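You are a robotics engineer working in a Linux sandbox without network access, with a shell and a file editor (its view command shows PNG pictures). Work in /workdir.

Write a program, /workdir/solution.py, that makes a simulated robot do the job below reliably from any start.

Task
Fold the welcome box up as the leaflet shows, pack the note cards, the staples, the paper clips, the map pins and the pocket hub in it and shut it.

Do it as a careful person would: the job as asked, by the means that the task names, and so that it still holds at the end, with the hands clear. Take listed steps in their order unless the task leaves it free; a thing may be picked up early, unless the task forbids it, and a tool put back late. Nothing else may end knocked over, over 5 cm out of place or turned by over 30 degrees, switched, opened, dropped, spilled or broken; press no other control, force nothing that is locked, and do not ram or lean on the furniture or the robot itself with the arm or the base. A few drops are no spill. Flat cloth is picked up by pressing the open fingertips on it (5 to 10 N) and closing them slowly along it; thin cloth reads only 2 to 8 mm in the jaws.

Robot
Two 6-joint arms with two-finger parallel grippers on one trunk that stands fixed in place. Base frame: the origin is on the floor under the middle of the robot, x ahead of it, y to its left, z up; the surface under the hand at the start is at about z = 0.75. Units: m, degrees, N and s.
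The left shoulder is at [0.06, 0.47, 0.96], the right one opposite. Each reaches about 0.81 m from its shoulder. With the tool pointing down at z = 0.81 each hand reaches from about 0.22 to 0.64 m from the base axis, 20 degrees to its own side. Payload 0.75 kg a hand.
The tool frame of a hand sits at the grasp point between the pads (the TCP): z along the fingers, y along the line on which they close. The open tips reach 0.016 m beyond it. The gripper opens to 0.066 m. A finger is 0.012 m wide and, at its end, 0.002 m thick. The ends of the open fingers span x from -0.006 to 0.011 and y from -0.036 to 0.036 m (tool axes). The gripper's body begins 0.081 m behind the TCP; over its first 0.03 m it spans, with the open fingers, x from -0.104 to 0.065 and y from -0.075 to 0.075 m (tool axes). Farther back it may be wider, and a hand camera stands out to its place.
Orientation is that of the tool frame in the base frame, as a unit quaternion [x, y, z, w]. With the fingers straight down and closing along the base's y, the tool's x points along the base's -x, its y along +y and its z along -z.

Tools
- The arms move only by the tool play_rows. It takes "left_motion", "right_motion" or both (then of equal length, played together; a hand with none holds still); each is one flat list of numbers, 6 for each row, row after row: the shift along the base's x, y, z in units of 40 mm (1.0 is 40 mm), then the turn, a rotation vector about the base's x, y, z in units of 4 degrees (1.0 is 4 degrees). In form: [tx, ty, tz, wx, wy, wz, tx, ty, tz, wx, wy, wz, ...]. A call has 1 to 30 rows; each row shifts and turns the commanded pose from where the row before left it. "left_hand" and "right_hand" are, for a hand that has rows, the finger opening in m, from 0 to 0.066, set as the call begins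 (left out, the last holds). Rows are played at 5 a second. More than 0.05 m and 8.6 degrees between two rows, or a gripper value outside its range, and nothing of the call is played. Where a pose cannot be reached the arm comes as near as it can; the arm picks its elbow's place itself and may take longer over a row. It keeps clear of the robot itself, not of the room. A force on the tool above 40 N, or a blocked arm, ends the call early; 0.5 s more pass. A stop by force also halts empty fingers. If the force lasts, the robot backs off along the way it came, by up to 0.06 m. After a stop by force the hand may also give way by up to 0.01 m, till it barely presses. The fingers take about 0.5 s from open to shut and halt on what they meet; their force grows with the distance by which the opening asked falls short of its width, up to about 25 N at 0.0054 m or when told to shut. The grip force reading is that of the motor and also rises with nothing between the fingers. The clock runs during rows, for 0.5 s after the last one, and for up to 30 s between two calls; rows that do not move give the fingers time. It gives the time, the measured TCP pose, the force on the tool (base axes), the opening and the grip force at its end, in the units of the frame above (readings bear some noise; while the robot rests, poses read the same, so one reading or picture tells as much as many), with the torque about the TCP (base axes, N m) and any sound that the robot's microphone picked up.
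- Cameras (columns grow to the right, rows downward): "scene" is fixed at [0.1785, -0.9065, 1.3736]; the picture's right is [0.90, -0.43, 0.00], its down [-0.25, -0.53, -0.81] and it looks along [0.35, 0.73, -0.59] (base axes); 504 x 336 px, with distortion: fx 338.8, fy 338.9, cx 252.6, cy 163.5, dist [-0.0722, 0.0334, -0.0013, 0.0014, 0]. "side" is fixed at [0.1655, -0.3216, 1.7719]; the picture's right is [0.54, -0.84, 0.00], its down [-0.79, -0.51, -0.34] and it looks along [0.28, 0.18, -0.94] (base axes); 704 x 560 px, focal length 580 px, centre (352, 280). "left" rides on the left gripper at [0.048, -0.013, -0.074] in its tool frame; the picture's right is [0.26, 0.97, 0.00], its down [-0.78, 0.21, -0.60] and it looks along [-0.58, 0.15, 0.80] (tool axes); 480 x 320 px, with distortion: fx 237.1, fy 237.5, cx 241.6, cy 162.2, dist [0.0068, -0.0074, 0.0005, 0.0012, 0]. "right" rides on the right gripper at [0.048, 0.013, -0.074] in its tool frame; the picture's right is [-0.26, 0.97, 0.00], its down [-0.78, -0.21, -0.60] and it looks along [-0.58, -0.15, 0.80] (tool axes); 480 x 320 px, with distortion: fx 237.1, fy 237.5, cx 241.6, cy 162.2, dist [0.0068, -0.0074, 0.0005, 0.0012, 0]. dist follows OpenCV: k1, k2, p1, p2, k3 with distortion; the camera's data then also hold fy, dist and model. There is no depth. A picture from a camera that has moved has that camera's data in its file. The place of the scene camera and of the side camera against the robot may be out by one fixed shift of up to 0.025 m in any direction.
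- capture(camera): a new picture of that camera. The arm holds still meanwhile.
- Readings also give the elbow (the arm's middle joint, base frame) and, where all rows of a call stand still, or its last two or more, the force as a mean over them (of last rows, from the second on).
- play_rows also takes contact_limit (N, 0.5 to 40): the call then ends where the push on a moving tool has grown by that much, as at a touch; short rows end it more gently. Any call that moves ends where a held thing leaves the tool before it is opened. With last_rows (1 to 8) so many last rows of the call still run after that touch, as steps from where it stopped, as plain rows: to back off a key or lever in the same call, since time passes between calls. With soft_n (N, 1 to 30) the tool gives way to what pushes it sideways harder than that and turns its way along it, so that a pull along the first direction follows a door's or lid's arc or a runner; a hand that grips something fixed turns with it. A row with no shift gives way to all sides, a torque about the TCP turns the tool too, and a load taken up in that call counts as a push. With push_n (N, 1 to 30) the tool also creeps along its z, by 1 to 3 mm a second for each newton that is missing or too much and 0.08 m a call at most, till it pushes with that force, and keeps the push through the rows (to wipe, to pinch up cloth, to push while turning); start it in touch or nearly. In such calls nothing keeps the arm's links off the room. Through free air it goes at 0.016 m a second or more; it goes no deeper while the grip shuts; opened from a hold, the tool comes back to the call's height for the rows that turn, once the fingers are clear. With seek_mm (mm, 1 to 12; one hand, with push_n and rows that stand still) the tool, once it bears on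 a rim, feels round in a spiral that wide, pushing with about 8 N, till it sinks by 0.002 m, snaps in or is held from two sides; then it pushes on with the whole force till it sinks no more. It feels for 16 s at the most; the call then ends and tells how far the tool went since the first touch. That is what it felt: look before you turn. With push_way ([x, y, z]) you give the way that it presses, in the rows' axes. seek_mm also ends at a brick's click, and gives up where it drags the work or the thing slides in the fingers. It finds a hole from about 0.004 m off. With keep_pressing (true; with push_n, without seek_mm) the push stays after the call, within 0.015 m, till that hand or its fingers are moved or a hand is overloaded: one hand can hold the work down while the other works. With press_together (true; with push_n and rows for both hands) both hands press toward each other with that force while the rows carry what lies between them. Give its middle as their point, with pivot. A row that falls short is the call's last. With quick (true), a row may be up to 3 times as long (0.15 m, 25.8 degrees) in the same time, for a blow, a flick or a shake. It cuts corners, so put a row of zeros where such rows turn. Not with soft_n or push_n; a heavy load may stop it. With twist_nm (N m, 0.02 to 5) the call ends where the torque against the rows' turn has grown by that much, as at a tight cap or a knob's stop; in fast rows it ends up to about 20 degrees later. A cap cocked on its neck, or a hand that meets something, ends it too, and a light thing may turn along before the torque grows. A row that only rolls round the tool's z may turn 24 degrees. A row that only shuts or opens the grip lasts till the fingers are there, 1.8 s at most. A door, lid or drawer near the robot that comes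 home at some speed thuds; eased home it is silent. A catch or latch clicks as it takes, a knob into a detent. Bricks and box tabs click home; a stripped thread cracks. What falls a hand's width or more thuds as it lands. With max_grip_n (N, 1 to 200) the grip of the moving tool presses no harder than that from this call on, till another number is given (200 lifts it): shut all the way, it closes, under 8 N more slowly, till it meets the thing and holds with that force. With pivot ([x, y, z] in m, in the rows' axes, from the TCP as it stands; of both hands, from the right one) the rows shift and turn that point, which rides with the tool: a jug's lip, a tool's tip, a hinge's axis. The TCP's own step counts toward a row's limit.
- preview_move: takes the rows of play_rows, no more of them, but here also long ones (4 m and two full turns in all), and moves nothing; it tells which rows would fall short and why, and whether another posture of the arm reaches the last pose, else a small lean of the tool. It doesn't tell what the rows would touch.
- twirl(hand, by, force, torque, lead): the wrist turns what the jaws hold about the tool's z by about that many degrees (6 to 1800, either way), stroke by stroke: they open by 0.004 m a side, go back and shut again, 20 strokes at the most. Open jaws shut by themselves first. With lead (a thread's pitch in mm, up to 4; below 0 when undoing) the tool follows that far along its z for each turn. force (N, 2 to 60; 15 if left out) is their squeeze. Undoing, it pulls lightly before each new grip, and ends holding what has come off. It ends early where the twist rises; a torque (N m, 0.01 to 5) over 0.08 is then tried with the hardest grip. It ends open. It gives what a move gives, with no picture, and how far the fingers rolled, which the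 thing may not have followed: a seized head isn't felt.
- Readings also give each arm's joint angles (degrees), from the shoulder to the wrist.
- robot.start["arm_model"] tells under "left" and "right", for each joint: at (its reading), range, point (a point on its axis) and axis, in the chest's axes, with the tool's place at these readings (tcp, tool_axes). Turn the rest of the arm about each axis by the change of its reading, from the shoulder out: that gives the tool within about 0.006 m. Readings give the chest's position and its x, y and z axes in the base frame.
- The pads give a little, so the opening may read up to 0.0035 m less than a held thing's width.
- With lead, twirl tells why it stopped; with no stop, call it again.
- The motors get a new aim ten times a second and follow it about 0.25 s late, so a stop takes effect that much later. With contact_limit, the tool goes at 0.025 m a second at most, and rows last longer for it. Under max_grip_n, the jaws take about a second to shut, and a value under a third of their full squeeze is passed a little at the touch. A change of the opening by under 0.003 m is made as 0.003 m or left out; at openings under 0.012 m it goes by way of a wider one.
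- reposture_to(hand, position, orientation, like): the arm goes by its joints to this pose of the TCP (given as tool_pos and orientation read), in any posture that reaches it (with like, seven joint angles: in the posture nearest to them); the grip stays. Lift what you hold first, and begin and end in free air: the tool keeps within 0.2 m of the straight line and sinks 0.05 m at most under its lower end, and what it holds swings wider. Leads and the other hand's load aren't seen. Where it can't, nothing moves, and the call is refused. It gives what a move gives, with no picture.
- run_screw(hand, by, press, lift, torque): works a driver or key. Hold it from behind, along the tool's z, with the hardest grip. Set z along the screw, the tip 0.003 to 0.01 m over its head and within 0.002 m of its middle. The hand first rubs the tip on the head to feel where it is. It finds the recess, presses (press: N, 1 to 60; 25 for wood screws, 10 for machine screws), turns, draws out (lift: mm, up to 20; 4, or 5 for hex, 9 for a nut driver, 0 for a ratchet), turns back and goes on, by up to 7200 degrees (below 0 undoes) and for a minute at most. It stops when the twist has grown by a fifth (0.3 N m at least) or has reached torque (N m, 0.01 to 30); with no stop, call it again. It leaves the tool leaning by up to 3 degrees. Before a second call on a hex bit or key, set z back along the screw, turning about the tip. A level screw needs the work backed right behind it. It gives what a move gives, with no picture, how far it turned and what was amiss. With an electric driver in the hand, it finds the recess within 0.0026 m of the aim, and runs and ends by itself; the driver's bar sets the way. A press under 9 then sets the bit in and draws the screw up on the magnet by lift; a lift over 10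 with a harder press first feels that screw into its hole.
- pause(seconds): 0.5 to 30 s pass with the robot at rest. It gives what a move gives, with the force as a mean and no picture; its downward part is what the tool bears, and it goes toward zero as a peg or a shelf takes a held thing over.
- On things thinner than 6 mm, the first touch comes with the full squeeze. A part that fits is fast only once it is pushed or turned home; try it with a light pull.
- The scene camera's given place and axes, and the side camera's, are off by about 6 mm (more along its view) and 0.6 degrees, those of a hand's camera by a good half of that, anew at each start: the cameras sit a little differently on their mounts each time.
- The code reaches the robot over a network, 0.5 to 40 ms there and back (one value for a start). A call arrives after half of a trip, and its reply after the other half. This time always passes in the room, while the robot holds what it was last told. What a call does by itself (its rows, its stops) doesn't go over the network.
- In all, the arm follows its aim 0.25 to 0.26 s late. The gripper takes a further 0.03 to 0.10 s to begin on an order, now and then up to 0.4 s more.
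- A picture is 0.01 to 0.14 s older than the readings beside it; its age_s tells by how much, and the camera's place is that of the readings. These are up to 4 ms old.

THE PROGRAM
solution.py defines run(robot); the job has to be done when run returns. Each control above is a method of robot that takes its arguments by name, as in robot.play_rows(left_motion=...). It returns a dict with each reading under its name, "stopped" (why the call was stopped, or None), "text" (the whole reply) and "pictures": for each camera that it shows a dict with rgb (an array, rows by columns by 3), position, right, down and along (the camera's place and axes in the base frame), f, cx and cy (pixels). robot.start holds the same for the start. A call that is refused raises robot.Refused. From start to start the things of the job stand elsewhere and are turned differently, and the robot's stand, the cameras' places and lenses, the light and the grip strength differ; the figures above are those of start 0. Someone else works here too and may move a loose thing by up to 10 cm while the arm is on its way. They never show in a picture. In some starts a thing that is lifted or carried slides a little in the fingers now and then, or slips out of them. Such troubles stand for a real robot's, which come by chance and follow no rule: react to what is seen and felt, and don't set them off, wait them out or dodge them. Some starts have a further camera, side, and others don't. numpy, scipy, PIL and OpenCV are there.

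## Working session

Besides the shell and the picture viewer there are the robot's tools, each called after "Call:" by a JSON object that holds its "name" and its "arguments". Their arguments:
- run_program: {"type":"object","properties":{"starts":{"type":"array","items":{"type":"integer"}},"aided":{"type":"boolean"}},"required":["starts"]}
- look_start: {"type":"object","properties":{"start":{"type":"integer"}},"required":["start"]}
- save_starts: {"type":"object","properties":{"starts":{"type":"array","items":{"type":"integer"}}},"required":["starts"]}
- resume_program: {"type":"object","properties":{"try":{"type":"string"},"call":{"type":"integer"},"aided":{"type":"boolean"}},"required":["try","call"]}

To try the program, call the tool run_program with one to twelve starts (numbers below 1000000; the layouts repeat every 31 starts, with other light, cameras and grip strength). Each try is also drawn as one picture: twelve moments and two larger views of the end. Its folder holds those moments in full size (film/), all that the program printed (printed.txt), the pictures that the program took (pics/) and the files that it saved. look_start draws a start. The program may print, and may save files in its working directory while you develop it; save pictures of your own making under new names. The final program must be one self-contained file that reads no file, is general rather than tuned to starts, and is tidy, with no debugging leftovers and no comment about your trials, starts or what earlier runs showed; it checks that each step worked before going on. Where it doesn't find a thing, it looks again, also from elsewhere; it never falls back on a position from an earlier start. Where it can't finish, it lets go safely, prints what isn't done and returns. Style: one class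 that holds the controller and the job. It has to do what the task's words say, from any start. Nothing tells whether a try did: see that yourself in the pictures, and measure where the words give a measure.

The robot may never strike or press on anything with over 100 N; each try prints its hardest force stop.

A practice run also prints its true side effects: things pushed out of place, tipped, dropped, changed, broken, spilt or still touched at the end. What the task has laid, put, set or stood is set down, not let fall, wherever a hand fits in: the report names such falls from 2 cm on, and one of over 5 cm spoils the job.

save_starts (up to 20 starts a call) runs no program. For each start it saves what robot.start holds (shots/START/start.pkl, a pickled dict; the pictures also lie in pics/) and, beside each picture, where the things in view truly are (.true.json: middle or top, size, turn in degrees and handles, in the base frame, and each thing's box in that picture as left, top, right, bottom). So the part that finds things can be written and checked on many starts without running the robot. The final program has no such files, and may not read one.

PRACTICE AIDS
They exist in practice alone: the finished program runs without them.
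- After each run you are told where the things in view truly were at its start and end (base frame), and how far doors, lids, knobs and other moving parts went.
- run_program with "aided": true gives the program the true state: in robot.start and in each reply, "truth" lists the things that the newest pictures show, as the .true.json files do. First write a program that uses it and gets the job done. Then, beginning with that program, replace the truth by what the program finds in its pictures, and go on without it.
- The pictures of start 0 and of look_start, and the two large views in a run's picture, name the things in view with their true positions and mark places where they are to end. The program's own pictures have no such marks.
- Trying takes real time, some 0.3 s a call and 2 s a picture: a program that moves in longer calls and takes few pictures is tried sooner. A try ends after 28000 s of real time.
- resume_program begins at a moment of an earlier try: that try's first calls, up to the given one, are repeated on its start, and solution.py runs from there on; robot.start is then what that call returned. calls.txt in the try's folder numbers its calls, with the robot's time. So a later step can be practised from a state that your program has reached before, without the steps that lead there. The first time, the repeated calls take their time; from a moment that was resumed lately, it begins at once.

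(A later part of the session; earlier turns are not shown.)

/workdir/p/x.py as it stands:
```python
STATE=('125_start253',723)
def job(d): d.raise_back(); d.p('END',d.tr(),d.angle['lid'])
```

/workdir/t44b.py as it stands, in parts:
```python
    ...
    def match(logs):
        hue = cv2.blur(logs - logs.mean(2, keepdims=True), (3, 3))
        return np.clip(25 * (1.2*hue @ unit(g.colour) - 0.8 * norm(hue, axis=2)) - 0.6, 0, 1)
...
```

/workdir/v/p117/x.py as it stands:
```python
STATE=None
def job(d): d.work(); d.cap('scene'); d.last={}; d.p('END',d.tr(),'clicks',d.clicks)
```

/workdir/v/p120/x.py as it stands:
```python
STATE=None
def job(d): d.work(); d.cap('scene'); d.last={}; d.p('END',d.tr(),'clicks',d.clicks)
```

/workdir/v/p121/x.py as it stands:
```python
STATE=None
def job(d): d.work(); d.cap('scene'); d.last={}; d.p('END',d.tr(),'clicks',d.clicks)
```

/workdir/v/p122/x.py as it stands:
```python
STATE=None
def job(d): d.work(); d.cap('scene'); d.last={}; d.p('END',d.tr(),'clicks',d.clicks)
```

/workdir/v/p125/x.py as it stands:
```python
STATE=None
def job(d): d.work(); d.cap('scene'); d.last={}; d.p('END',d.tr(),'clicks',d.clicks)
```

```bash
cd /workdir && cat runs/127*/out.txt; python3 t32.py 125_start262 388 400 2>&1 | cut -c1-200; sed -n 1,101p p/5front.py
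```

```text
741 look r vague 36 0.66 err -0.5 -0.0 0.1 l+31 rs-3 @ 0.396 -0.118 166  bw=38 l=0
741 look r vague 36 0.66 err -0.3 -0.1 0.1 l+31 rs-3 @ 0.396 -0.118 166 
743 look l  53 0.63 err 1.6 -2.0 -0.3 rs-3 rfe-4 @ 0.396 -0.118 166 
743 look l  53 0.63 err 1.7 -2.0 -0.3 rs-3 rfe-4 @ 0.396 -0.118 166 
END @ 0.396 -0.118 166  0.3700462738110275
real 74 cpu 12 sim 1561.2 calls 743
place [ 0.36  -0.165] -173
388 fold/stroke r 0 -146 2 t 5 F -5 -6 -2 op 66 0 | 
389 stroke/press r 0 -146 2 t 4 F 3 3 11 op 66 0 | 
390 stroke/press r 1 -147 2 t 4 F 1 2 24 op 66 0 | 
391 fold/stroke r 1 -149 1 t 1 F -6 -8 20 op 59 8 | 
392 stroke/await_jaws 
393 stroke/roll r 3 -140 6 t 8 F 0 -10 20 op 59 9 | 
394 stroke/roll r 3 -138 11 t 17 F -1 -8 23 op 58 6 | 
395 stroke/roll r 3 -137 14 t 25 F 0 -6 24 op 57 9 | 
396 stroke/roll r 3 -135 18 t 32 F 2 -4 22 op 57 6 | 
397 stroke/roll l 69 -270 176 t 34 F 0 1 0 op 66 0 | r 3 -134 20 t 38 F 1 0 -1 op 50 0 | row 4 (
398 fold/stroke l 69 -271 176 t 34 F 0 0 -1 op 66 0 | r 3 -133 20 t 38 F 0 1 1 op 50 0 | 
399 fold/stroke r 1 -140 22 t 38 F 2 1 9 op 59 0 | 
400 fold/stroke r 1 -145 19 t 29 F 3 4 9 op 66 0 | 

    # ------------------------------------------------------------------ the front wall

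    @staticmethod
    def straddle(way, x, z, tilt, opening):
        """The outer fingertip at this place against a crease, the tool tilted away from the box."""
        R = rot_y(rad(tilt)) @ axes((0, 0, -1), (way.side, 0, 0)) @ rot_y(rad(way.lean * np.interp(tilt, (0, 50), (1, way.stays))))
        return tip_at(way.frame, (x, 0, z), R, (0, way.side * opening / 2, TIP))

    def straddle_way(self, name, steps, leans, moves, holds=FLOOR_HOLDS):
        """To work across a crease in these steps while the other hand holds the floor down."""
        ways = [Rec(hand=hand, side=side, lean=lean, stays=stays, frame=frame, cost=0.08 * abs(lean) * (1 + 2 * stays))
                for frame in (self.crease(name, 0.025), self.crease(name, -0.025))
                for hand, side, lean, stays in product(SHOULDER, (1, -1), leans, (0, 0.5)) if lean or not stays]
        return self.best(ways, self.straddle, steps, steps[0][3], self.holds_at(holds), moves)

    def raise_front(self):
        """Bends the inner wall up; one finger goes under it and lifts it, with the front wall, on an arc."""
        if self.angle["front wall"] < 8:
            self.fold("wall top", 14, 31)
        walls, top = rad(np.linspace(0, 80, 9)), self.angle["wall top"]
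        height, lever = np.interp(top, (14, 30), (0.005, 0.01)), np.interp(top, (20, 50), (0.03, 0.016))
        steps = [(0.114, 0.04, 42, 0.05), (0.109, height, 42, 0.05), (0.05 + lever, 0.005, 44, 0.05)]
        for wall in walls:
            x, _, z = rot_y(-wall) @ ((0.048, 0, 0) + rot_y(-rad(top + 14)) @ (lever, 0, -BOARD / 2))
            steps.append((x, z, 50, 0.05))
        way = self.arrange(lambda: self.straddle_way("front wall", steps, (0, 35, -35), {"front wall": 80, "wall top": 55}, MIDDLE_HOLDS))
        hand = way.hand
        self.hold_down(way.hold, 19)
        self.travel(hand, way.poses[0], 0.86, opening=0.05, max_grip_n=200)
        self.move(hand, *way.poses[1:3], speed=0.05)
        for wall, T in zip(walls, way.poses[3:]):
            self.move(hand, T, speed=0.04, force=way.frame[:3, :3] @ rot_y(-wall - 0.26) @ (0, 0, 4))
            self.catch_up(hand)
            self.note(hand, f"raise {deg(wall):.0f}")
        self.wait(6)
        self.move(hand, self.straddle(way, 0.1, 0.055, 50, 0.05), force=(0, 0, 0))
        self.angle["front wall"] = 44.0
        self.let_go(way.hold.hand)
        self.look(hand, "front wall", "wall top")
        if self.angle["front wall"] < 30:
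            raise Trouble("the front wall didn't stay up")

    def lock_front(self):
        """One finger rolls the inner wall over and down; the other holds the front wall upright against it."""
        steps, leans = LOCKING if self.angle["front wall"] < 75 else RELOCKING, (0, 20, -20, 35, -35, 45, -45)
        way = self.arrange(lambda: self.straddle_way("front wall", [step[:4] for step in steps], leans, {"front wall": 90, "wall top": 90}))
        self.p("lock", way.hand, way.side, way.lean, way.stays, round(way.score))
        hand = way.hand
        self.hold_down(way.hold, 19)
        self.travel(hand, way.poses[0], 0.88, opening=steps[0][3], max_grip_n=200)
        for T, (*_, opening, inward, down) in zip(way.poses[1:], steps[1:]):
            self.move(hand, T, speed=0.03, spin=14, force=way.frame[:3, :3] @ (-inward, 0, -down), opening=opening * (opening > 0.01))
            self.catch_up(hand)
            self.note(hand, f"lock {_}")
        for _ in range(6):  # rocking the jaws works the tabs over the floor and into their slots
            self.await_jaws(hand)
            closed = self.opening(hand) < 0.0105
            if self.clicks >= 2:
                break
            for tilt, grip in ((6, 12 if closed else 200), (-7, 200)):
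                self.stay(hand, 2, max_grip_n=grip, force=(0, 0, 0 if closed else 1))
                self.move(hand, self.straddle(way, 0.002, 0.006, tilt, self.opening(hand)), spin=14)
        self.stay(hand, 5, max_grip_n=9, force=(0, 0, 0))
        self.stay(hand, opening=0.024 if closed else WIDE, max_grip_n=200)
        self.let_go(hand, 0.06)
        self.let_go(way.hold.hand)
        self.check_front(way.hold.hand, LOCKED if closed else SPRUNG)

    def check_front(self, hand, expected):
        """Till both tabs have clicked, the front wall may spring open."""
        self.angle.update(expected)
        self.look(hand, states=(expected, SPRUNG) if self.clicks < 2 else (expected,))
        if self.angle["front wall"] < 75:
            raise Trouble("the front wall sprang open again")

    def press_on(self, point, newtons):
        """Presses straight down on a point of the box."""
        def plan():
            ways = [Rec(hand=hand, down=tip_at(self.place, point, rot_y(rad(tilt)) @ axes((0, 0, -1), (side, 0, 0)), (0.0025, 0, TIP)), cost=0.2 * abs(tilt))
                    for hand, side, tilt in product(SHOULDER, (1, -1), (0, -15, 15))]
            return self.best(ways, self.over, [[0.04], [0]], 0.02)

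        way = self.arrange(plan)
        self.hold_down(way, newtons)
        self.wait(3)
        self.note(way.hand, "pressed")
        self.let_go(way.hand, 0.04)

    def seat_front(self):
        """Locks the front wall, and presses on its top till both tabs have clicked home."""
        if self.angle["front wall"] < 75 and self.clicks < 2 or not self.clicks:
            self.lock_front()
        for x in (0, 0.056, -0.056):
            self.press_on((x, -0.0756, 0.051), 24)
            self.p("clicks", self.clicks)
            if not self.clicks:
                raise Trouble("the tabs don't go into their slots")
            self.check_front(nearer_hand(self.place), SEATED)
            if self.clicks >= 2:
                break
```

```bash
cd /workdir && cp v/xfull.py p/x.py && ./mk; python3 - <<'E'
import glob,re,collections
C=collections.Counter()
for r in sorted(glob.glob('runs/12[1235]*')+glob.glob('runs/11[89]*')):
    V={}
    for l in open(r+'/out.txt'):
        if m:=re.match(r'(\d+) (look|face) \w (UNSURE)?',l): V[int(m[1])]=bool(m[3])
    k=0
    for n,u in V.items():
        if u: k+=1
        else:
            C[k]+=1
            if k>2: print(r,n,k)
            k=0
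print(C)
E
OMP_NUM_THREADS=1 timeout 570 python3 m1.py 2 3 8 12 14 7 > v/mock.txt; cut -c1-700 v/mock.txt
```

```text
runs/119_start132 1130 3
runs/122_start181 961 3
runs/122_start181 993 5
runs/122_start194 1010 9
runs/125_start253 781 6
runs/125_start253 812 6
runs/125_start253 839 4
runs/125_start253 883 5
runs/125_start253 930 11
Counter({0: 4077, 1: 137, 2: 10, 3: 2, 5: 2, 6: 2, 9: 1, 4: 1, 11: 1})
2:(46,-25,168) |B r5 r7 |S r3 r4 >(43,-28,176) r5 >(42,-22,184) r8 |E r3 l6 r1 |F r3 >(45,-16,144) r6 >(49,-16,152) r3 >(36,-13,168) r6 r15 |B l14 pins38/0 |M l8 ples18/0 |S >(33,-13,184) l18 lips18/9 |P l12 ards29/0 |N l27  hub38/7 |P r8 |L T1453 cpu16
3:(40,-19,154) |B r3 |S r3 >(37,-19,146) r3 >(35,-13,146) l6 |E >(37,-16,186) r3 >(37,-13,186) l4 r0 |F r5 >(40,-4,162) r5 r3 r2 r14 |B l5 pins38/0 |M l2 ples10/0 |S >(38,-1,170) l4 lips18/0 |P l3 ards10/0 |N l11  hub38/0 |P r8 |L T1438 cpu16
8:(52,-32,163) |B >(49,-32,155) r5 r4 |S >(48,-29,171) r6 r7 >(43,-29,179) r3 >(40,-41,19) r11 |E r3 >(49,-35,83) >(39,-29,171) l39 r0 |F >(45,-23,139) r7 >(49,-23,147) r6 r3 >(31,-17,179) r19 r25 |B r7 pins10/10 |M r18 ples18/9 |S lips0/0 r2 lips0/0 |P l18 ards38/7 |N r2  hub10/0 |P >(39,-23,195) >(34,-20,347) l9 |L T1533 cpu297
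12:(45,-13,150) |B >(41,-13,150) r3 r2 |S r3 r7 >(33,-16,150) r3 r8 |E >(36,-16,182) r4 >(36,-13,166) l3 r0 |F >(36,-4,166) r4 >(36,-1,190) r5 r3 r2 r13 |B l2 pins29/0 |M l2 ples0/0 |S l2 lips10/10 |P l2 ards10/0 |N l6  hub29/9 |P >(38,2,182) r8 |L T1418 cpu17
14:(39,-19,155) |B r3 |S r3 >(36,-19,147) r3 >(34,-13,147) l6 |E >(34,-16,187) r3 l10 r0 |F >(37,-1,163) r3 >(39,-1,187) r6 r3 r2 r11 |B l2 pins29/0 |M l1 ples0/0 |S l2 lips18/0 |P l3 ards18/0 |N l6  hub29/9 |P r8 |L T1403 cpu13
7:(45,-20,160) |B r4 r5 |S r3 >(39,-20,144) r6 >(33,-14,160) l9 |E >(36,-17,184) r4 l8 r0 |F >(39,-11,152) r6 >(42,-11,184) r5 r3 >(41,-8,176) r3 r12 |B l8 pins38/0 |M l3 ples18/0 |S >(33,-5,176) l3 lips18/0 |P l2 ards18/0 |N l6  hub29/9 |P r8 |L T1454 cpu14
```

Call:
{"name": "run_program", "arguments": {"starts": [250,254,279,281,284,285,286,287,301,303,306,307], "aided": true}}

```text
start 250: the program ran to its end; ended at 1947 s after 962 calls; force stops 0; side effects: none; picture: runs/128_start250/film.png
truly, at the start (base frame, m): welcome box middle [0.461, -0.252, 0.751], turned 168.0 degrees; note cards middle [0.412, 0.079, 0.763], turned 119.0 degrees; welcome box inside top [0.461, -0.254, 0.753], turned 168.0 degrees; staples middle [0.502, 0.091, 0.762], turned -156.0 degrees; paper clips middle [0.472, 0.15, 0.764], turned -151.0 degrees; map pins middle [0.591, 0.129, 0.764], turned -158.0 degrees; pocket hub middle [0.56, 0.19, 0.762], turned -152.0 degrees; welcome box right front ear middle [0.361, -0.121, 0.751], turned to -0.0 degrees (shut 90.0, open 0.0); welcome box right side middle [0.338, -0.226, 0.751], turned to 0.0 degrees (shut 90.0, open 0.0); goods tray middle [0.501, 0.122, 0.754], turned 116.0 degrees; welcome box front wall middle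 [0.484, -0.149, 0.751], turned to -0.0 degrees (shut 90.0, open 0.0); welcome box wall top middle [0.49, -0.122, 0.751], turned to -0.0 degrees (shut 90.0, open 0.0); welcome box right back ear middle [0.316, -0.328, 0.751], turned to 0.0 degrees (shut 90.0, open 0.0); welcome box inner wall middle [0.495, -0.096, 0.751], turned to -0.0 degrees (shut 90.0, open 0.0); welcome box back wall middle [0.438, -0.356, 0.751], turned to -0.0 degrees (shut 90.0, open 0.0); welcome box left front ear middle [0.607, -0.174, 0.751], turned to -0.0 degrees (shut 90.0, open 0.0)
truly, at the end (base frame, m): welcome box middle [0.34, -0.102, 0.751], turned 178.0 degrees; note cards middle [0.337, -0.113, 0.762], turned 89.0 degrees; welcome box inside top [0.34, -0.104, 0.753], turned 178.0 degrees; staples middle [0.283, -0.077, 0.761], turned 86.0 degrees; paper clips middle [0.4, -0.079, 0.763], turned -92.0 degrees; map pins middle [0.284, -0.146, 0.763], turned 88.0 degrees; pocket hub middle [0.392, -0.138, 0.761], turned 89.0 degrees; welcome box back wall middle [0.337, -0.185, 0.776], turned to 87.5 degrees (shut 90.0, open 0.0); welcome box left back ear middle [0.411, -0.183, 0.775], turned to 90.6 degrees (shut 90.0, open 0.0); welcome box right back ear middle [0.263, -0.177, 0.775], turned to 90.5 degrees (shut 90.0, open 0.0); welcome box lid middle [0.34, -0.109, 0.799], turned to 93.1 degrees (shut 90.0, open 0.0); welcome box left lid wing middle [0.435, -0.11, 0.78], turned to 95.0 degrees (shut 90.0, open 0.0); welcome box right lid wing middle [0.245, -0.103, 0.78], turned to 95.8 degrees (shut 90.0, open 0.0); welcome box left side middle [0.441, -0.106, 0.776], turned to 91.6 degrees (shut 90.0, open 0.0); welcome box right side middle [0.239, -0.098, 0.776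], turned to 91.6 degrees (shut 90.0, open 0.0); goods tray middle [0.499, 0.124, 0.754], turned 114.0 degrees
truly, parts that move: welcome box right front ear turns from 90 (shut) to 0 (open) degrees: -0 at the start, -44.6 to 146.3 on the way, 89.6 at the end; welcome box right side turns from 90 (shut) to 0 (open) degrees: 0 at the start, 0 to 150.4 on the way, 91.6 at the end; welcome box front wall turns from 90 (shut) to 0 (open) degrees: -0 at the start, -1.7 to 90.7 on the way, 89.4 at the end; welcome box wall top turns from 90 (shut) to 0 (open) degrees: -0 at the start, -0.1 to 98.4 on the way, 92.6 at the end; welcome box right back ear turns from 90 (shut) to 0 (open) degrees: 0 at the start, -44.6 to 153.9 on the way, 90.5 at the end; welcome box inner wall turns from 90 (shut) to 0 (open) degrees: -0 at the start, -0.9 to 109.1 on the way, 86.5 at the end; welcome box back wall turns from 90 (shut) to 0 (open) degrees: -0 at the start, -1 to 90.6 on the way, 87.5 at the end; welcome box left front ear turns from 90 (shut) to 0 (open) degrees: -0 at the start, -68.2 to 147.4 on the way, 89.6 at the end

start 254: the program ran to its end; ended at 2028 s after 1033 calls; force stops 0; side effects: none; picture: runs/128_start254/film.png
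truly, at the start (base frame, m): welcome box middle [0.338, -0.095, 0.751], turned -176.0 degrees; note cards middle [0.398, 0.166, 0.763], turned 179.0 degrees; welcome box inside top [0.338, -0.097, 0.753], turned -176.0 degrees; staples middle [0.432, 0.25, 0.762], turned -96.0 degrees; paper clips middle [0.366, 0.253, 0.764], turned -91.0 degrees; map pins middle [0.443, 0.346, 0.764], turned -98.0 degrees; pocket hub middle [0.376, 0.349, 0.762], turned -92.0 degrees; goods tray middle [0.405, 0.264, 0.754], turned 176.0 degrees; welcome box front wall middle [0.331, 0.01, 0.751], turned to -0.0 degrees (shut 90.0, open 0.0); welcome box wall top middle [0.329, 0.037, 0.751], turned to -0.0 degrees (shut 90.0, open 0.0); welcome box right front ear middle [0.206, 0.003, 0.751], turned to -0.0 degrees (shut 90.0, open 0.0); welcome box inner wall middle [0.327, 0.064, 0.751], turned to -0.0 degrees (shut 90.0, open 0.0); welcome box right side middle [0.213, -0.104, 0.751], turned to 0.0 degrees (shut 90.0, open 0.0); welcome box left front ear middle [0.456, 0.021, 0.751], turned to -0.0 degrees (shut 90.0, open 0.0); welcome box back wall middle [0.346, -0.201, 0.751], turned to -0.0 degrees (shut 90.0, open 0.0); welcome box left side middle [0.464, -0.087, 0.751], turned to 0.0 degrees (shut 90.0, open 0.0)
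truly, at the end (base frame, m): welcome box middle [0.426, -0.005, 0.751], turned -172.0 degrees; note cards middle [0.425, -0.009, 0.762], turned -82.0 degrees; welcome box inside top [0.426, -0.007, 0.753], turned -172.0 degrees; staples middle [0.367, 0.013, 0.761], turned -84.0 degrees; paper clips middle [0.477, 0.031, 0.763], turned -81.0 degrees; map pins middle [0.376, -0.053, 0.763], turned -82.0 degrees; pocket hub middle [0.385, 0.356, 0.771], turned -79.0 degrees; welcome box lid flap middle [0.459, -0.24, 0.897], turned to 54.9 degrees (shut 90.0, open 0.0); welcome box right lid wing middle [0.355, -0.186, 0.846], turned to 95.6 degrees (shut 90.0, open 0.0); goods tray middle [0.405, 0.271, 0.754], turned 175.0 degrees; welcome box lid middle [0.451, -0.182, 0.83], turned to -0.1 degrees (shut 90.0, open 0.0); welcome box left lid wing middle [0.543, -0.16, 0.846], turned to 96.2 degrees (shut 90.0, open 0.0); welcome box right back ear middle [0.363, -0.093, 0.775], turned to 90.2 degrees (shut 90.0, open 0.0); welcome box back wall middle [0.44, -0.104, 0.767], turned to 39.0 degrees (shut 90.0, open 0.0); welcome box wall top middle [0.415, 0.073, 0.799], turned to 91.2 degrees (shut 90.0, open 0.0); welcome box front wall middle [0.415, 0.076, 0.776], turned to 89.4 degrees (shut 90.0, open 0.0)
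truly, parts that move: welcome box front wall turns from 90 (shut) to 0 (open) degrees: -0 at the start, -1.9 to 90.9 on the way, 89.4 at the end; welcome box wall top turns from 90 (shut) to 0 (open) degrees: -0 at the start, -0.1 to 98.5 on the way, 91.2 at the end; welcome box right front ear turns from 90 (shut) to 0 (open) degrees: -0 at the start, -65.6 to 148 on the way, 89.6 at the end; welcome box inner wall turns from 90 (shut) to 0 (open) degrees: -0 at the start, -1 to 109.5 on the way, 88 at the end; welcome box right side turns from 90 (shut) to 0 (open) degrees: 0 at the start, 0 to 156.5 on the way, 91.5 at the end; welcome box left front ear turns from 90 (shut) to 0 (open) degrees: -0 at the start, -46.9 to 147.1 on the way, 89.6 at the end; welcome box back wall turns from 90 (shut) to 0 (open) degrees: -0 at the start, -2.4 to 86.6 on the way, 39 at the end; welcome box left side turns from 90 (shut) to 0 (open) degrees: 0 at the start, 0 to 151.3 on the way, 91.2 at the end
Not done: packing the pocket hub, shutting the lid; the pocket hub can't be found.

start 279: the program ran to its end; ended at 2071 s after 1045 calls; force stops 0; side effects: none; picture: runs/128_start279/film.png
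truly, at the start (base frame, m): welcome box middle [0.347, -0.19, 0.751], turned 152.0 degrees; note cards middle [0.362, 0.132, 0.763], turned 91.0 degrees; welcome box inside top [0.346, -0.191, 0.753], turned 152.0 degrees; staples middle [0.447, 0.101, 0.762], turned 176.0 degrees; paper clips middle [0.447, 0.167, 0.764], turned -179.0 degrees; map pins middle [0.544, 0.094, 0.764], turned 174.0 degrees; pocket hub middle [0.544, 0.162, 0.762], turned -180.0 degrees; welcome box front wall middle [0.396, -0.096, 0.751], turned to -0.0 degrees (shut 90.0, open 0.0); welcome box wall top middle [0.409, -0.072, 0.751], turned to -0.0 degrees (shut 90.0, open 0.0); welcome box right side middle [0.236, -0.131, 0.751], turned to 0.0 degrees (shut 90.0, open 0.0); welcome box right front ear middle [0.286, -0.036, 0.751], turned to -0.0 degrees (shut 90.0, open 0.0); welcome box inner wall middle [0.422, -0.048, 0.751], turned to -0.0 degrees (shut 90.0, open 0.0); welcome box back wall middle [0.297, -0.283, 0.751], turned to -0.0 degrees (shut 90.0, open 0.0); welcome box left side middle [0.458, -0.249, 0.751], turned to 0.0 degrees (shut 90.0, open 0.0); welcome box right back ear middle [0.187, -0.224, 0.751], turned to 0.0 degrees (shut 90.0, open 0.0); welcome box left front ear middle [0.508, -0.154, 0.751], turned to -0.0 degrees (shut 90.0, open 0.0)
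truly, at the end (base frame, m): welcome box middle [0.369, -0.058, 0.751], turned -172.0 degrees; note cards middle [0.366, -0.068, 0.762], turned 99.0 degrees; welcome box inside top [0.369, -0.06, 0.753], turned -172.0 degrees; staples middle [0.311, -0.038, 0.761], turned 98.0 degrees; paper clips middle [0.42, -0.018, 0.763], turned -82.0 degrees; map pins middle [0.319, -0.107, 0.763], turned 98.0 degrees; pocket hub middle [0.426, -0.087, 0.761], turned 98.0 degrees; welcome box right back ear middle [0.306, -0.145, 0.775], turned to 89.9 degrees (shut 90.0, open 0.0); welcome box back wall middle [0.38, -0.14, 0.776], turned to 87.5 degrees (shut 90.0, open 0.0); welcome box left back ear middle [0.453, -0.126, 0.775], turned to 90.1 degrees (shut 90.0, open 0.0); goods tray middle [0.461, 0.139, 0.754], turned 89.0 degrees; welcome box lid middle [0.37, -0.065, 0.799], turned to 93.0 degrees (shut 90.0, open 0.0); welcome box right lid wing middle [0.275, -0.075, 0.78], turned to 97.0 degrees (shut 90.0, open 0.0); box leaflet middle [0.717, -0.398, 0.883], turned -94.0 degrees; welcome box right side middle [0.269, -0.071, 0.776], turned to 91.6 degrees (shut 90.0, open 0.0); welcome box left lid wing middle [0.463, -0.05, 0.78], turned to 96.6 degrees (shut 90.0, open 0.0)
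truly, parts that move: welcome box front wall turns from 90 (shut) to 0 (open) degrees: -0 at the start, -2.4 to 90.7 on the way, 89.4 at the end; welcome box wall top turns from 90 (shut) to 0 (open) degrees: -0 at the start, -0.1 to 98.4 on the way, 90.4 at the end; welcome box right side turns from 90 (shut) to 0 (open) degrees: 0 at the start, 0 to 148.9 on the way, 91.6 at the end; welcome box right front ear turns from 90 (shut) to 0 (open) degrees: -0 at the start, -37.6 to 146.9 on the way, 89.6 at the end; welcome box inner wall turns from 90 (shut) to 0 (open) degrees: -0 at the start, -0 to 110.3 on the way, 88.7 at the end; welcome box back wall turns from 90 (shut) to 0 (open) degrees: -0 at the start, -0.7 to 90.6 on the way, 87.5 at the end; welcome box left side turns from 90 (shut) to 0 (open) degrees: 0 at the start, 0 to 149 on the way, 90.4 at the end; welcome box right back ear turns from 90 (shut) to 0 (open) degrees: 0 at the start, -37.6 to 151.6 on the way, 89.9 at the end

start 281: the program ran to its end; ended at 2163 s after 1064 calls; force stops 0; side effects: none; picture: runs/128_start281/film.png
truly, at the start (base frame, m): welcome box middle [0.461, -0.253, 0.751], turned 168.0 degrees; note cards middle [0.412, 0.079, 0.763], turned 119.0 degrees; welcome box inside top [0.461, -0.254, 0.753], turned 168.0 degrees; staples middle [0.502, 0.091, 0.762], turned -156.0 degrees; paper clips middle [0.472, 0.15, 0.764], turned -151.0 degrees; map pins middle [0.591, 0.129, 0.764], turned -158.0 degrees; pocket hub middle [0.56, 0.19, 0.762], turned -152.0 degrees; welcome box right front ear middle [0.361, -0.121, 0.751], turned to -0.0 degrees (shut 90.0, open 0.0); welcome box right side middle [0.338, -0.226, 0.751],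 turned to 0.0 degrees (shut 90.0, open 0.0); goods tray middle [0.501, 0.121, 0.754], turned 116.0 degrees; welcome box front wall middle [0.484, -0.149, 0.751], turned to -0.0 degrees (shut 90.0, open 0.0); welcome box wall top middle [0.489, -0.122, 0.751], turned to -0.0 degrees (shut 90.0, open 0.0); welcome box inner wall middle [0.495, -0.096, 0.751], turned to -0.0 degrees (shut 90.0, open 0.0); welcome box right back ear middle [0.316, -0.328, 0.751], turned to 0.0 degrees (shut 90.0, open 0.0); welcome box back wall middle [0.438, -0.356, 0.751], turned to -0.0 degrees (shut 90.0, open 0.0); welcome box left front ear middle [0.607, -0.174, 0.751], turned to -0.0 degrees (shut 90.0, open 0.0)
truly, at the end (base frame, m): welcome box middle [0.337, -0.113, 0.751], turned -178.0 degrees; note cards middle [0.335, -0.129, 0.762], turned 92.0 degrees; welcome box inside top [0.337, -0.114, 0.753], turned -178.0 degrees; staples middle [0.282, -0.087, 0.761], turned 91.0 degrees; paper clips middle [0.386, -0.083, 0.763], turned -90.0 degrees; map pins middle [0.281, -0.161, 0.763], turned 90.0 degrees; pocket hub middle [0.394, -0.148, 0.761], turned 91.0 degrees; welcome box back wall middle [0.34, -0.195, 0.776], turned to 87.3 degrees (shut 90.0, open 0.0); welcome box right back ear middle [0.266, -0.193, 0.775], turned to 89.8 degrees (shut 90.0, open 0.0); welcome box left back ear middle [0.413, -0.189, 0.775], turned to 90.0 degrees (shut 90.0, open 0.0); welcome box lid middle [0.337, -0.12, 0.801], turned to 91.8 degrees (shut 90.0, open 0.0); welcome box right lid wing middle [0.242, -0.119, 0.782], turned to 96.5 degrees (shut 90.0, open 0.0); welcome box left lid wing middle [0.433, -0.114, 0.782], turned to 95.3 degrees (shut 90.0, open 0.0); welcome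 box right side middle [0.236, -0.116, 0.776], turned to 91.4 degrees (shut 90.0, open 0.0); welcome box left side middle [0.438, -0.11, 0.776], turned to 91.6 degrees (shut 90.0, open 0.0); goods tray middle [0.497, 0.127, 0.754], turned 113.0 degrees
truly, parts that move: welcome box right front ear turns from 90 (shut) to 0 (open) degrees: -0 at the start, -48 to 147.6 on the way, 89.6 at the end; welcome box right side turns from 90 (shut) to 0 (open) degrees: 0 at the start, 0 to 151.5 on the way, 91.4 at the end; welcome box front wall turns from 90 (shut) to 0 (open) degrees: -0 at the start, -2.4 to 90.8 on the way, 89.4 at the end; welcome box wall top turns from 90 (shut) to 0 (open) degrees: -0 at the start, -0.1 to 97.6 on the way, 91.8 at the end; welcome box inner wall turns from 90 (shut) to 0 (open) degrees: -0 at the start, -0.9 to 109.6 on the way, 87.4 at the end; welcome box right back ear turns from 90 (shut) to 0 (open) degrees: 0 at the start, -48 to 153.7 on the way, 89.8 at the end; welcome box back wall turns from 90 (shut) to 0 (open) degrees: -0 at the start, -0.9 to 90.6 on the way, 87.3 at the end; welcome box left front ear turns from 90 (shut) to 0 (open) degrees: -0 at the start, -29.1 to 148.4 on the way, 89.6 at the end

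start 284: the program ran to its end; ended at 1990 s after 968 calls; force stops 0; side effects: none; picture: runs/128_start284/film.png
truly, at the start (base frame, m): welcome box middle [0.359, -0.212, 0.751], turned 160.0 degrees; note cards middle [0.52, 0.068, 0.763], turned -124.0 degrees; welcome box inside top [0.359, -0.213, 0.753], turned 160.0 degrees; staples middle [0.468, 0.143, 0.762], turned -39.0 degrees; paper clips middle [0.43, 0.089, 0.764], turned -34.0 degrees; map pins middle [0.394, 0.205, 0.764], turned -41.0 degrees; pocket hub middle [0.354, 0.15, 0.762], turned -35.0 degrees; welcome box front wall middle [0.396, -0.112, 0.751], turned to -0.0 degrees (shut 90.0, open 0.0); welcome box wall top middle [0.405, -0.087, 0.751], turned to -0.0 degrees (shut 90.0, open 0.0); welcome box left side middle [0.477, -0.255, 0.751], turned to 0.0 degrees (shut 90.0, open 0.0); welcome box right side middle [0.241, -0.168, 0.751], turned to 0.0 degrees (shut 90.0, open 0.0); welcome box inner wall middle [0.414, -0.061, 0.751], turned to -0.0 degrees (shut 90.0, open 0.0); welcome box back wall middle [0.323, -0.311, 0.751], turned to -0.0 degrees (shut 90.0, open 0.0); welcome box left front ear middle [0.514, -0.154, 0.751], turned to -0.0 degrees (shut 90.0, open 0.0); welcome box right front ear middle [0.278, -0.068, 0.751], turned to -0.0 degrees (shut 90.0, open 0.0); welcome box left back ear middle [0.441, -0.354, 0.751], turned to 0.0 degrees (shut 90.0, open 0.0)
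truly, at the end (base frame, m): welcome box middle [0.329, -0.082, 0.751], turned 180.0 degrees; note cards middle [0.326, -0.092, 0.762], turned -91.0 degrees; welcome box inside top [0.329, -0.084, 0.753], turned 180.0 degrees; staples middle [0.272, -0.06, 0.761], turned -90.0 degrees; paper clips middle [0.384, -0.057, 0.763], turned -91.0 degrees; map pins middle [0.273, -0.12, 0.763], turned 91.0 degrees; pocket hub middle [0.384, -0.118, 0.761], turned 90.0 degrees; welcome box back wall middle [0.329, -0.165, 0.776], turned to 87.4 degrees (shut 90.0, open 0.0); welcome box left back ear middle [0.403, -0.161, 0.775], turned to 89.5 degrees (shut 90.0, open 0.0); welcome box right back ear middle [0.255, -0.16, 0.775], turned to 89.5 degrees (shut 90.0, open 0.0); welcome box lid middle [0.329, -0.089, 0.799], turned to 93.2 degrees (shut 90.0, open 0.0); goods tray middle [0.443, 0.132, 0.754], turned -126.0 degrees; welcome box left lid wing middle [0.424, -0.087, 0.78], turned to 95.6 degrees (shut 90.0, open 0.0); welcome box right lid wing middle [0.234, -0.085, 0.78], turned to 96.1 degrees (shut 90.0, open 0.0); welcome box left side middle [0.43, -0.083, 0.776], turned to 91.6 degrees (shut 90.0, open 0.0); box leaflet middle [0.697, -0.292, 0.883], turned -88.0 degrees
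truly, parts that move: welcome box front wall turns from 90 (shut) to 0 (open) degrees: -0 at the start, -4.9 to 90.8 on the way, 89.4 at the end; welcome box wall top turns from 90 (shut) to 0 (open) degrees: -0 at the start, -0 to 99 on the way, 92.5 at the end; welcome box left side turns from 90 (shut) to 0 (open) degrees: 0 at the start, 0 to 162 on the way, 91.6 at the end; welcome box right side turns from 90 (shut) to 0 (open) degrees: 0 at the start, 0 to 161 on the way, 91.5 at the end; welcome box inner wall turns from 90 (shut) to 0 (open) degrees: -0 at the start, -1 to 109.6 on the way, 86.7 at the end; welcome box back wall turns from 90 (shut) to 0 (open) degrees: -0 at the start, -1.1 to 90.6 on the way, 87.4 at the end; welcome box left front ear turns from 90 (shut) to 0 (open) degrees: -0 at the start, -76.6 to 146.4 on the way, 89.6 at the end; welcome box right front ear turns from 90 (shut) to 0 (open) degrees: -0 at the start, -73.6 to 147.9 on the way, 89.6 at the end

start 285: the program ran to its end; ended at 2021 s after 1010 calls; force stops 0; side effects: none; picture: runs/128_start285/film.png
truly, at the start (base frame, m): welcome box middle [0.338, -0.095, 0.751], turned -176.0 degrees; note cards middle [0.398, 0.166, 0.763], turned 179.0 degrees; welcome box inside top [0.338, -0.097, 0.753], turned -176.0 degrees; staples middle [0.432, 0.25, 0.762], turned -96.0 degrees; paper clips middle [0.366, 0.252, 0.764], turned -91.0 degrees; map pins middle [0.444, 0.346, 0.764], turned -98.0 degrees; pocket hub middle [0.376, 0.349, 0.762], turned -92.0 degrees; goods tray middle [0.405, 0.264, 0.754], turned 176.0 degrees; welcome box front wall middle [0.331, 0.01, 0.751], turned to -0.0 degrees (shut 90.0, open 0.0); welcome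 box wall top middle [0.329, 0.037, 0.751], turned to -0.0 degrees (shut 90.0, open 0.0); welcome box right front ear middle [0.206, 0.003, 0.751], turned to -0.0 degrees (shut 90.0, open 0.0); welcome box right side middle [0.213, -0.104, 0.751], turned to 0.0 degrees (shut 90.0, open 0.0); welcome box inner wall middle [0.327, 0.064, 0.751], turned to -0.0 degrees (shut 90.0, open 0.0); welcome box left front ear middle [0.456, 0.02, 0.751], turned to -0.0 degrees (shut 90.0, open 0.0); welcome box back wall middle [0.346, -0.201, 0.751], turned to -0.0 degrees (shut 90.0, open 0.0); welcome box left side middle [0.464, -0.087, 0.751], turned to 0.0 degrees (shut 90.0, open 0.0)
truly, at the end (base frame, m): welcome box middle [0.393, -0.007, 0.751], turned 176.0 degrees; note cards middle [0.389, -0.015, 0.762], turned -94.0 degrees; welcome box inside top [0.393, -0.009, 0.753], turned 176.0 degrees; staples middle [0.338, 0.025, 0.761], turned -97.0 degrees; paper clips middle [0.449, 0.017, 0.763], turned -92.0 degrees; map pins middle [0.338, -0.049, 0.763], turned -94.0 degrees; pocket hub middle [0.445, -0.049, 0.761], turned -93.0 degrees; goods tray middle [0.405, 0.264, 0.754], turned 176.0 degrees; welcome box back wall middle [0.387, -0.09, 0.776], turned to 87.4 degrees (shut 90.0, open 0.0); welcome box right back ear middle [0.314, -0.08, 0.775], turned to 89.5 degrees (shut 90.0, open 0.0); welcome box wall top middle [0.398, 0.071, 0.799], turned to 93.4 degrees (shut 90.0, open 0.0); welcome box right front ear middle [0.326, 0.076, 0.775], turned to 89.6 degrees (shut 90.0, open 0.0); welcome box front wall middle [0.398, 0.075, 0.776], turned to 89.4 degrees (shut 90.0, open 0.0); welcome box inner wall middle [0.398, 0.067, 0.776], turned to 85.8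 degrees (shut 90.0, open 0.0); welcome box lid flap middle [0.397, 0.063, 0.781], turned to 87.2 degrees (shut 90.0, open 0.0); welcome box left front ear middle [0.47, 0.066, 0.775], turned to 89.6 degrees (shut 90.0, open 0.0)
truly, parts that move: welcome box front wall turns from 90 (shut) to 0 (open) degrees: -0 at the start, -3 to 91.1 on the way, 89.4 at the end; welcome box wall top turns from 90 (shut) to 0 (open) degrees: -0 at the start, -0.1 to 98.9 on the way, 93.4 at the end; welcome box right front ear turns from 90 (shut) to 0 (open) degrees: -0 at the start, -65.5 to 147.3 on the way, 89.6 at the end; welcome box right side turns from 90 (shut) to 0 (open) degrees: 0 at the start, 0 to 156.5 on the way, 91.6 at the end; welcome box inner wall turns from 90 (shut) to 0 (open) degrees: -0 at the start, -1.1 to 110.2 on the way, 85.8 at the end; welcome box left front ear turns from 90 (shut) to 0 (open) degrees: -0 at the start, -68.5 to 148 on the way, 89.6 at the end; welcome box back wall turns from 90 (shut) to 0 (open) degrees: -0 at the start, -0.7 to 90.6 on the way, 87.4 at the end; welcome box left side turns from 90 (shut) to 0 (open) degrees: 0 at the start, 0 to 157.2 on the way, 91.3 at the end

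start 286: the program ran to its end; ended at 1928 s after 932 calls; force stops 1, the hardest at 44 N; side effects: none; picture: runs/128_start286/film.png
truly, at the start (base frame, m): welcome box middle [0.452, -0.203, 0.751], turned 160.0 degrees; note cards middle [0.547, 0.265, 0.763], turned -26.0 degrees; welcome box inside top [0.452, -0.205, 0.753], turned 160.0 degrees; staples middle [0.481, 0.203, 0.762], turned 59.0 degrees; paper clips middle [0.539, 0.173, 0.764], turned 64.0 degrees; map pins middle [0.43, 0.121, 0.764], turned 57.0 degrees; pocket hub middle [0.49, 0.089, 0.762], turned 63.0 degrees; welcome box right side middle [0.334, -0.16, 0.751], turned to 0.0 degrees (shut 90.0, open 0.0); welcome box right front ear middle [0.372, -0.059, 0.751], turned to -0.0 degrees (shut 90.0, open 0.0); welcome box right back ear middle [0.298, -0.259, 0.751], turned to 0.0 degrees (shut 90.0, open 0.0); welcome box front wall middle [0.489, -0.104, 0.751], turned to -0.0 degrees (shut 90.0, open 0.0); welcome box wall top middle [0.498, -0.078, 0.751], turned to -0.0 degrees (shut 90.0, open 0.0); welcome box inner wall middle [0.508, -0.053, 0.751], turned to -0.0 degrees (shut 90.0, open 0.0); welcome box back wall middle [0.416, -0.303, 0.751], turned to -0.0 degrees (shut 90.0, open 0.0); goods tray middle [0.499, 0.179, 0.754], turned -29.0 degrees; welcome box right lid wing middle [0.271, -0.36, 0.751], turned to 0.0 degrees (shut 90.0, open 0.0)
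truly, at the end (base frame, m): welcome box middle [0.361, -0.065, 0.751], turned -172.0 degrees; note cards middle [0.359, -0.076, 0.762], turned -82.0 degrees; welcome box inside top [0.361, -0.067, 0.753], turned -172.0 degrees; staples middle [0.301, -0.05, 0.761], turned 97.0 degrees; paper clips middle [0.41, -0.028, 0.763], turned 97.0 degrees; map pins middle [0.315, -0.117, 0.763], turned 98.0 degrees; pocket hub middle [0.419, -0.097, 0.761], turned 98.0 degrees; welcome box back wall middle [0.373, -0.147, 0.776], turned to 87.4 degrees (shut 90.0, open 0.0); goods tray middle [0.501, 0.19, 0.754], turned -29.0 degrees; welcome box left back ear middle [0.445, -0.132, 0.775], turned to 90.6 degrees (shut 90.0, open 0.0); welcome box lid middle [0.362, -0.072, 0.8], turned to 92.2 degrees (shut 90.0, open 0.0); welcome box right lid wing middle [0.268, -0.083, 0.782], turned to 96.7 degrees (shut 90.0, open 0.0); box leaflet middle [0.708, -0.349, 0.883], turned -106.0 degrees; welcome box right side middle [0.261, -0.08, 0.776], turned to 91.6 degrees (shut 90.0, open 0.0); welcome box left lid wing middle [0.456, -0.055, 0.782], turned to 96.5 degrees (shut 90.0, open 0.0); welcome box wall top middle [0.35, 0.013, 0.8], turned to 90.4 degrees (shut 90.0, open 0.0)
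truly, parts that move: welcome box right side turns from 90 (shut) to 0 (open) degrees: 0 at the start, 0 to 152.6 on the way, 91.6 at the end; welcome box right front ear turns from 90 (shut) to 0 (open) degrees: -0 at the start, -51.6 to 147.7 on the way, 89.6 at the end; welcome box right back ear turns from 90 (shut) to 0 (open) degrees: 0 at the start, -51.6 to 154.7 on the way, 90.6 at the end; welcome box front wall turns from 90 (shut) to 0 (open) degrees: -0 at the start, -5.9 to 90.9 on the way, 89.4 at the end; welcome box wall top turns from 90 (shut) to 0 (open) degrees: -0 at the start, -0.2 to 98.9 on the way, 90.4 at the end; welcome box inner wall turns from 90 (shut) to 0 (open) degrees: -0 at the start, -1 to 109.4 on the way, 88.7 at the end; welcome box back wall turns from 90 (shut) to 0 (open) degrees: -0 at the start, -0.9 to 90.6 on the way, 87.4 at the end; welcome box right lid wing turns from 90 (shut) to 0 (open) degrees: 0 at the start, 0 to 163.7 on the way, 96.7 at the end

start 287: the program ran to its end; ended at 2672 s after 1253 calls; force stops 0; side effects: none; picture: runs/128_start287/film.png
truly, at the start (base frame, m): welcome box middle [0.523, -0.32, 0.751], turned 163.0 degrees; note cards middle [0.388, 0.188, 0.763], turned -4.0 degrees; welcome box inside top [0.522, -0.321, 0.753], turned 163.0 degrees; staples middle [0.35, 0.106, 0.762], turned 81.0 degrees; paper clips middle [0.416, 0.1, 0.764], turned 86.0 degrees; map pins middle [0.334, 0.01, 0.764], turned 79.0 degrees; pocket hub middle [0.402, 0.004, 0.762], turned 85.0 degrees; goods tray middle [0.376, 0.091, 0.754], turned -7.0 degrees; welcome box right front ear middle [0.435, -0.18, 0.751], turned to -0.0 degrees (shut 90.0, open 0.0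); welcome box right side middle [0.403, -0.282, 0.751], turned to 0.0 degrees (shut 90.0, open 0.0); welcome box right back ear middle [0.371, -0.383, 0.751], turned to 0.0 degrees (shut 90.0, open 0.0); welcome box front wall middle [0.554, -0.219, 0.751], turned to -0.0 degrees (shut 90.0, open 0.0); welcome box wall top middle [0.562, -0.193, 0.751], turned to -0.0 degrees (shut 90.0, open 0.0); welcome box inner wall middle [0.57, -0.167, 0.751], turned to -0.0 degrees (shut 90.0, open 0.0); welcome box back wall middle [0.491, -0.421, 0.751], turned to -0.0 degrees (shut 90.0, open 0.0); welcome box right lid wing middle [0.35, -0.485, 0.751], turned to 0.0 degrees (shut 90.0, open 0.0)
truly, at the end (base frame, m): welcome box middle [0.35, -0.205, 0.751], turned -15.0 degrees; note cards middle [0.358, -0.189, 0.762], turned 72.0 degrees; welcome box inside top [0.351, -0.203, 0.753], turned -15.0 degrees; staples middle [0.398, -0.245, 0.761], turned -106.0 degrees; paper clips middle [0.292, -0.212, 0.763], turned -102.0 degrees; map pins middle [0.415, -0.181, 0.763], turned -108.0 degrees; pocket hub middle [0.309, -0.153, 0.761], turned -106.0 degrees; welcome box wall top middle [0.33, -0.281, 0.8], turned to 90.5 degrees (shut 90.0, open 0.0); welcome box front wall middle [0.329, -0.284, 0.776], turned to 89.4 degrees (shut 90.0, open 0.0); welcome box lid flap middle [0.332, -0.273, 0.78], turned to 87.1 degrees (shut 90.0, open 0.0); welcome box inner wall middle [0.331, -0.277, 0.776], turned to 88.6 degrees (shut 90.0, open 0.0); welcome box left front ear middle [0.261, -0.262, 0.775], turned to 89.6 degrees (shut 90.0, open 0.0); welcome box lid middle [0.352, -0.198, 0.8], turned to 92.5 degrees (shut 90.0, open 0.0); welcome box right lid wing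 middle [0.443, -0.226, 0.781], turned to 95.0 degrees (shut 90.0, open 0.0); welcome box right side middle [0.448, -0.231, 0.776], turned to 91.4 degrees (shut 90.0, open 0.0); welcome box left lid wing middle [0.259, -0.177, 0.781], turned to 94.8 degrees (shut 90.0, open 0.0)
truly, parts that move: welcome box right front ear turns from 90 (shut) to 0 (open) degrees: -0 at the start, -62.4 to 147.1 on the way, 89.6 at the end; welcome box right side turns from 90 (shut) to 0 (open) degrees: 0 at the start, 0 to 154.9 on the way, 91.4 at the end; welcome box right back ear turns from 90 (shut) to 0 (open) degrees: 0 at the start, -62.3 to 153.5 on the way, 90 at the end; welcome box front wall turns from 90 (shut) to 0 (open) degrees: -0 at the start, -1.8 to 90.6 on the way, 89.4 at the end; welcome box wall top turns from 90 (shut) to 0 (open) degrees: -0 at the start, -0.1 to 98.5 on the way, 90.5 at the end; welcome box inner wall turns from 90 (shut) to 0 (open) degrees: -0 at the start, -0.9 to 110.1 on the way, 88.6 at the end; welcome box back wall turns from 90 (shut) to 0 (open) degrees: -0 at the start, -0.8 to 90.6 on the way, 87.4 at the end; welcome box right lid wing turns from 90 (shut) to 0 (open) degrees: 0 at the start, 0 to 162.3 on the way, 95 at the end

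start 301: the program ran to its end; ended at 2158 s after 1048 calls; force stops 0; side effects: none; picture: runs/128_start301/film.png
truly, at the start (base frame, m): welcome box middle [0.484, -0.188, 0.751], turned 180.0 degrees; note cards middle [0.609, 0.23, 0.763], turned -52.0 degrees; welcome box inside top [0.484, -0.19, 0.753], turned 180.0 degrees; staples middle [0.522, 0.203, 0.762], turned 33.0 degrees; paper clips middle [0.562, 0.15, 0.764], turned 38.0 degrees; map pins middle [0.441, 0.15, 0.764], turned 31.0 degrees; pocket hub middle [0.482, 0.096, 0.762], turned 37.0 degrees; welcome box right front ear middle [0.359, -0.08, 0.751], turned to -0.0 degrees (shut 90.0, open 0.0); welcome box right side middle [0.359, -0.188, 0.751], turned to 0.0 degrees (shut 90.0, open 0.0); welcome box front wall middle [0.485, -0.083, 0.751], turned to -0.0 degrees (shut 90.0, open 0.0); welcome box wall top middle [0.485, -0.055, 0.751], turned to -0.0 degrees (shut 90.0, open 0.0); welcome box right back ear middle [0.358, -0.293, 0.751], turned to 0.0 degrees (shut 90.0, open 0.0); welcome box inner wall middle [0.485, -0.028, 0.751], turned to -0.0 degrees (shut 90.0, open 0.0); goods tray middle [0.529, 0.173, 0.754], turned -55.0 degrees; welcome box back wall middle [0.484, -0.294, 0.751], turned to -0.0 degrees (shut 90.0, open 0.0); welcome box right lid wing middle [0.368, -0.397, 0.751], turned to 0.0 degrees (shut 90.0, open 0.0)
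truly, at the end (base frame, m): welcome box middle [0.391, -0.075, 0.751], turned 176.0 degrees; note cards middle [0.387, -0.088, 0.762], turned -94.0 degrees; welcome box inside top [0.391, -0.077, 0.753], turned 176.0 degrees; staples middle [0.338, -0.041, 0.761], turned -94.0 degrees; paper clips middle [0.451, -0.05, 0.763], turned 83.0 degrees; map pins middle [0.336, -0.114, 0.763], turned -90.0 degrees; pocket hub middle [0.448, -0.112, 0.761], turned -94.0 degrees; welcome box back wall middle [0.386, -0.158, 0.776], turned to 87.5 degrees (shut 90.0, open 0.0); welcome box right back ear middle [0.312, -0.148, 0.775], turned to 90.3 degrees (shut 90.0, open 0.0); welcome box left back ear middle [0.46, -0.158, 0.775], turned to 90.3 degrees (shut 90.0, open 0.0); welcome box lid middle [0.391, -0.082, 0.799], turned to 92.9 degrees (shut 90.0, open 0.0); goods tray middle [0.531, 0.17, 0.754], turned -55.0 degrees; welcome box right lid wing middle [0.297, -0.073, 0.781], turned to 98.1 degrees (shut 90.0, open 0.0); welcome box right side middle [0.29, -0.069, 0.776], turned to 91.6 degrees (shut 90.0, open 0.0); welcome box left lid wing middle [0.485, -0.085, 0.781], turned to 97.5 degrees (shut 90.0, open 0.0); welcome box left side middle [0.492, -0.082, 0.776], turned to 91.4 degrees (shut 90.0, open 0.0)
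truly, parts that move: welcome box right front ear turns from 90 (shut) to 0 (open) degrees: -0 at the start, -56 to 147.8 on the way, 89.6 at the end; welcome box right side turns from 90 (shut) to 0 (open) degrees: 0 at the start, 0 to 153.8 on the way, 91.6 at the end; welcome box front wall turns from 90 (shut) to 0 (open) degrees: -0 at the start, -3.1 to 90.9 on the way, 89.4 at the end; welcome box wall top turns from 90 (shut) to 0 (open) degrees: -0 at the start, -0.1 to 98.9 on the way, 91.8 at the end; welcome box right back ear turns from 90 (shut) to 0 (open) degrees: 0 at the start, -55.9 to 154.1 on the way, 90.3 at the end; welcome box inner wall turns from 90 (shut) to 0 (open) degrees: -0 at the start, -0.9 to 109.8 on the way, 87.4 at the end; welcome box back wall turns from 90 (shut) to 0 (open) degrees: -0 at the start, -1.3 to 90.6 on the way, 87.5 at the end; welcome box right lid wing turns from 90 (shut) to 0 (open) degrees: 0 at the start, 0 to 165.4 on the way, 98.1 at the end

start 303: the program ran to its end; ended at 1994 s after 990 calls; force stops 1, the hardest at 40 N; side effects: none; picture: runs/128_start303/film.png
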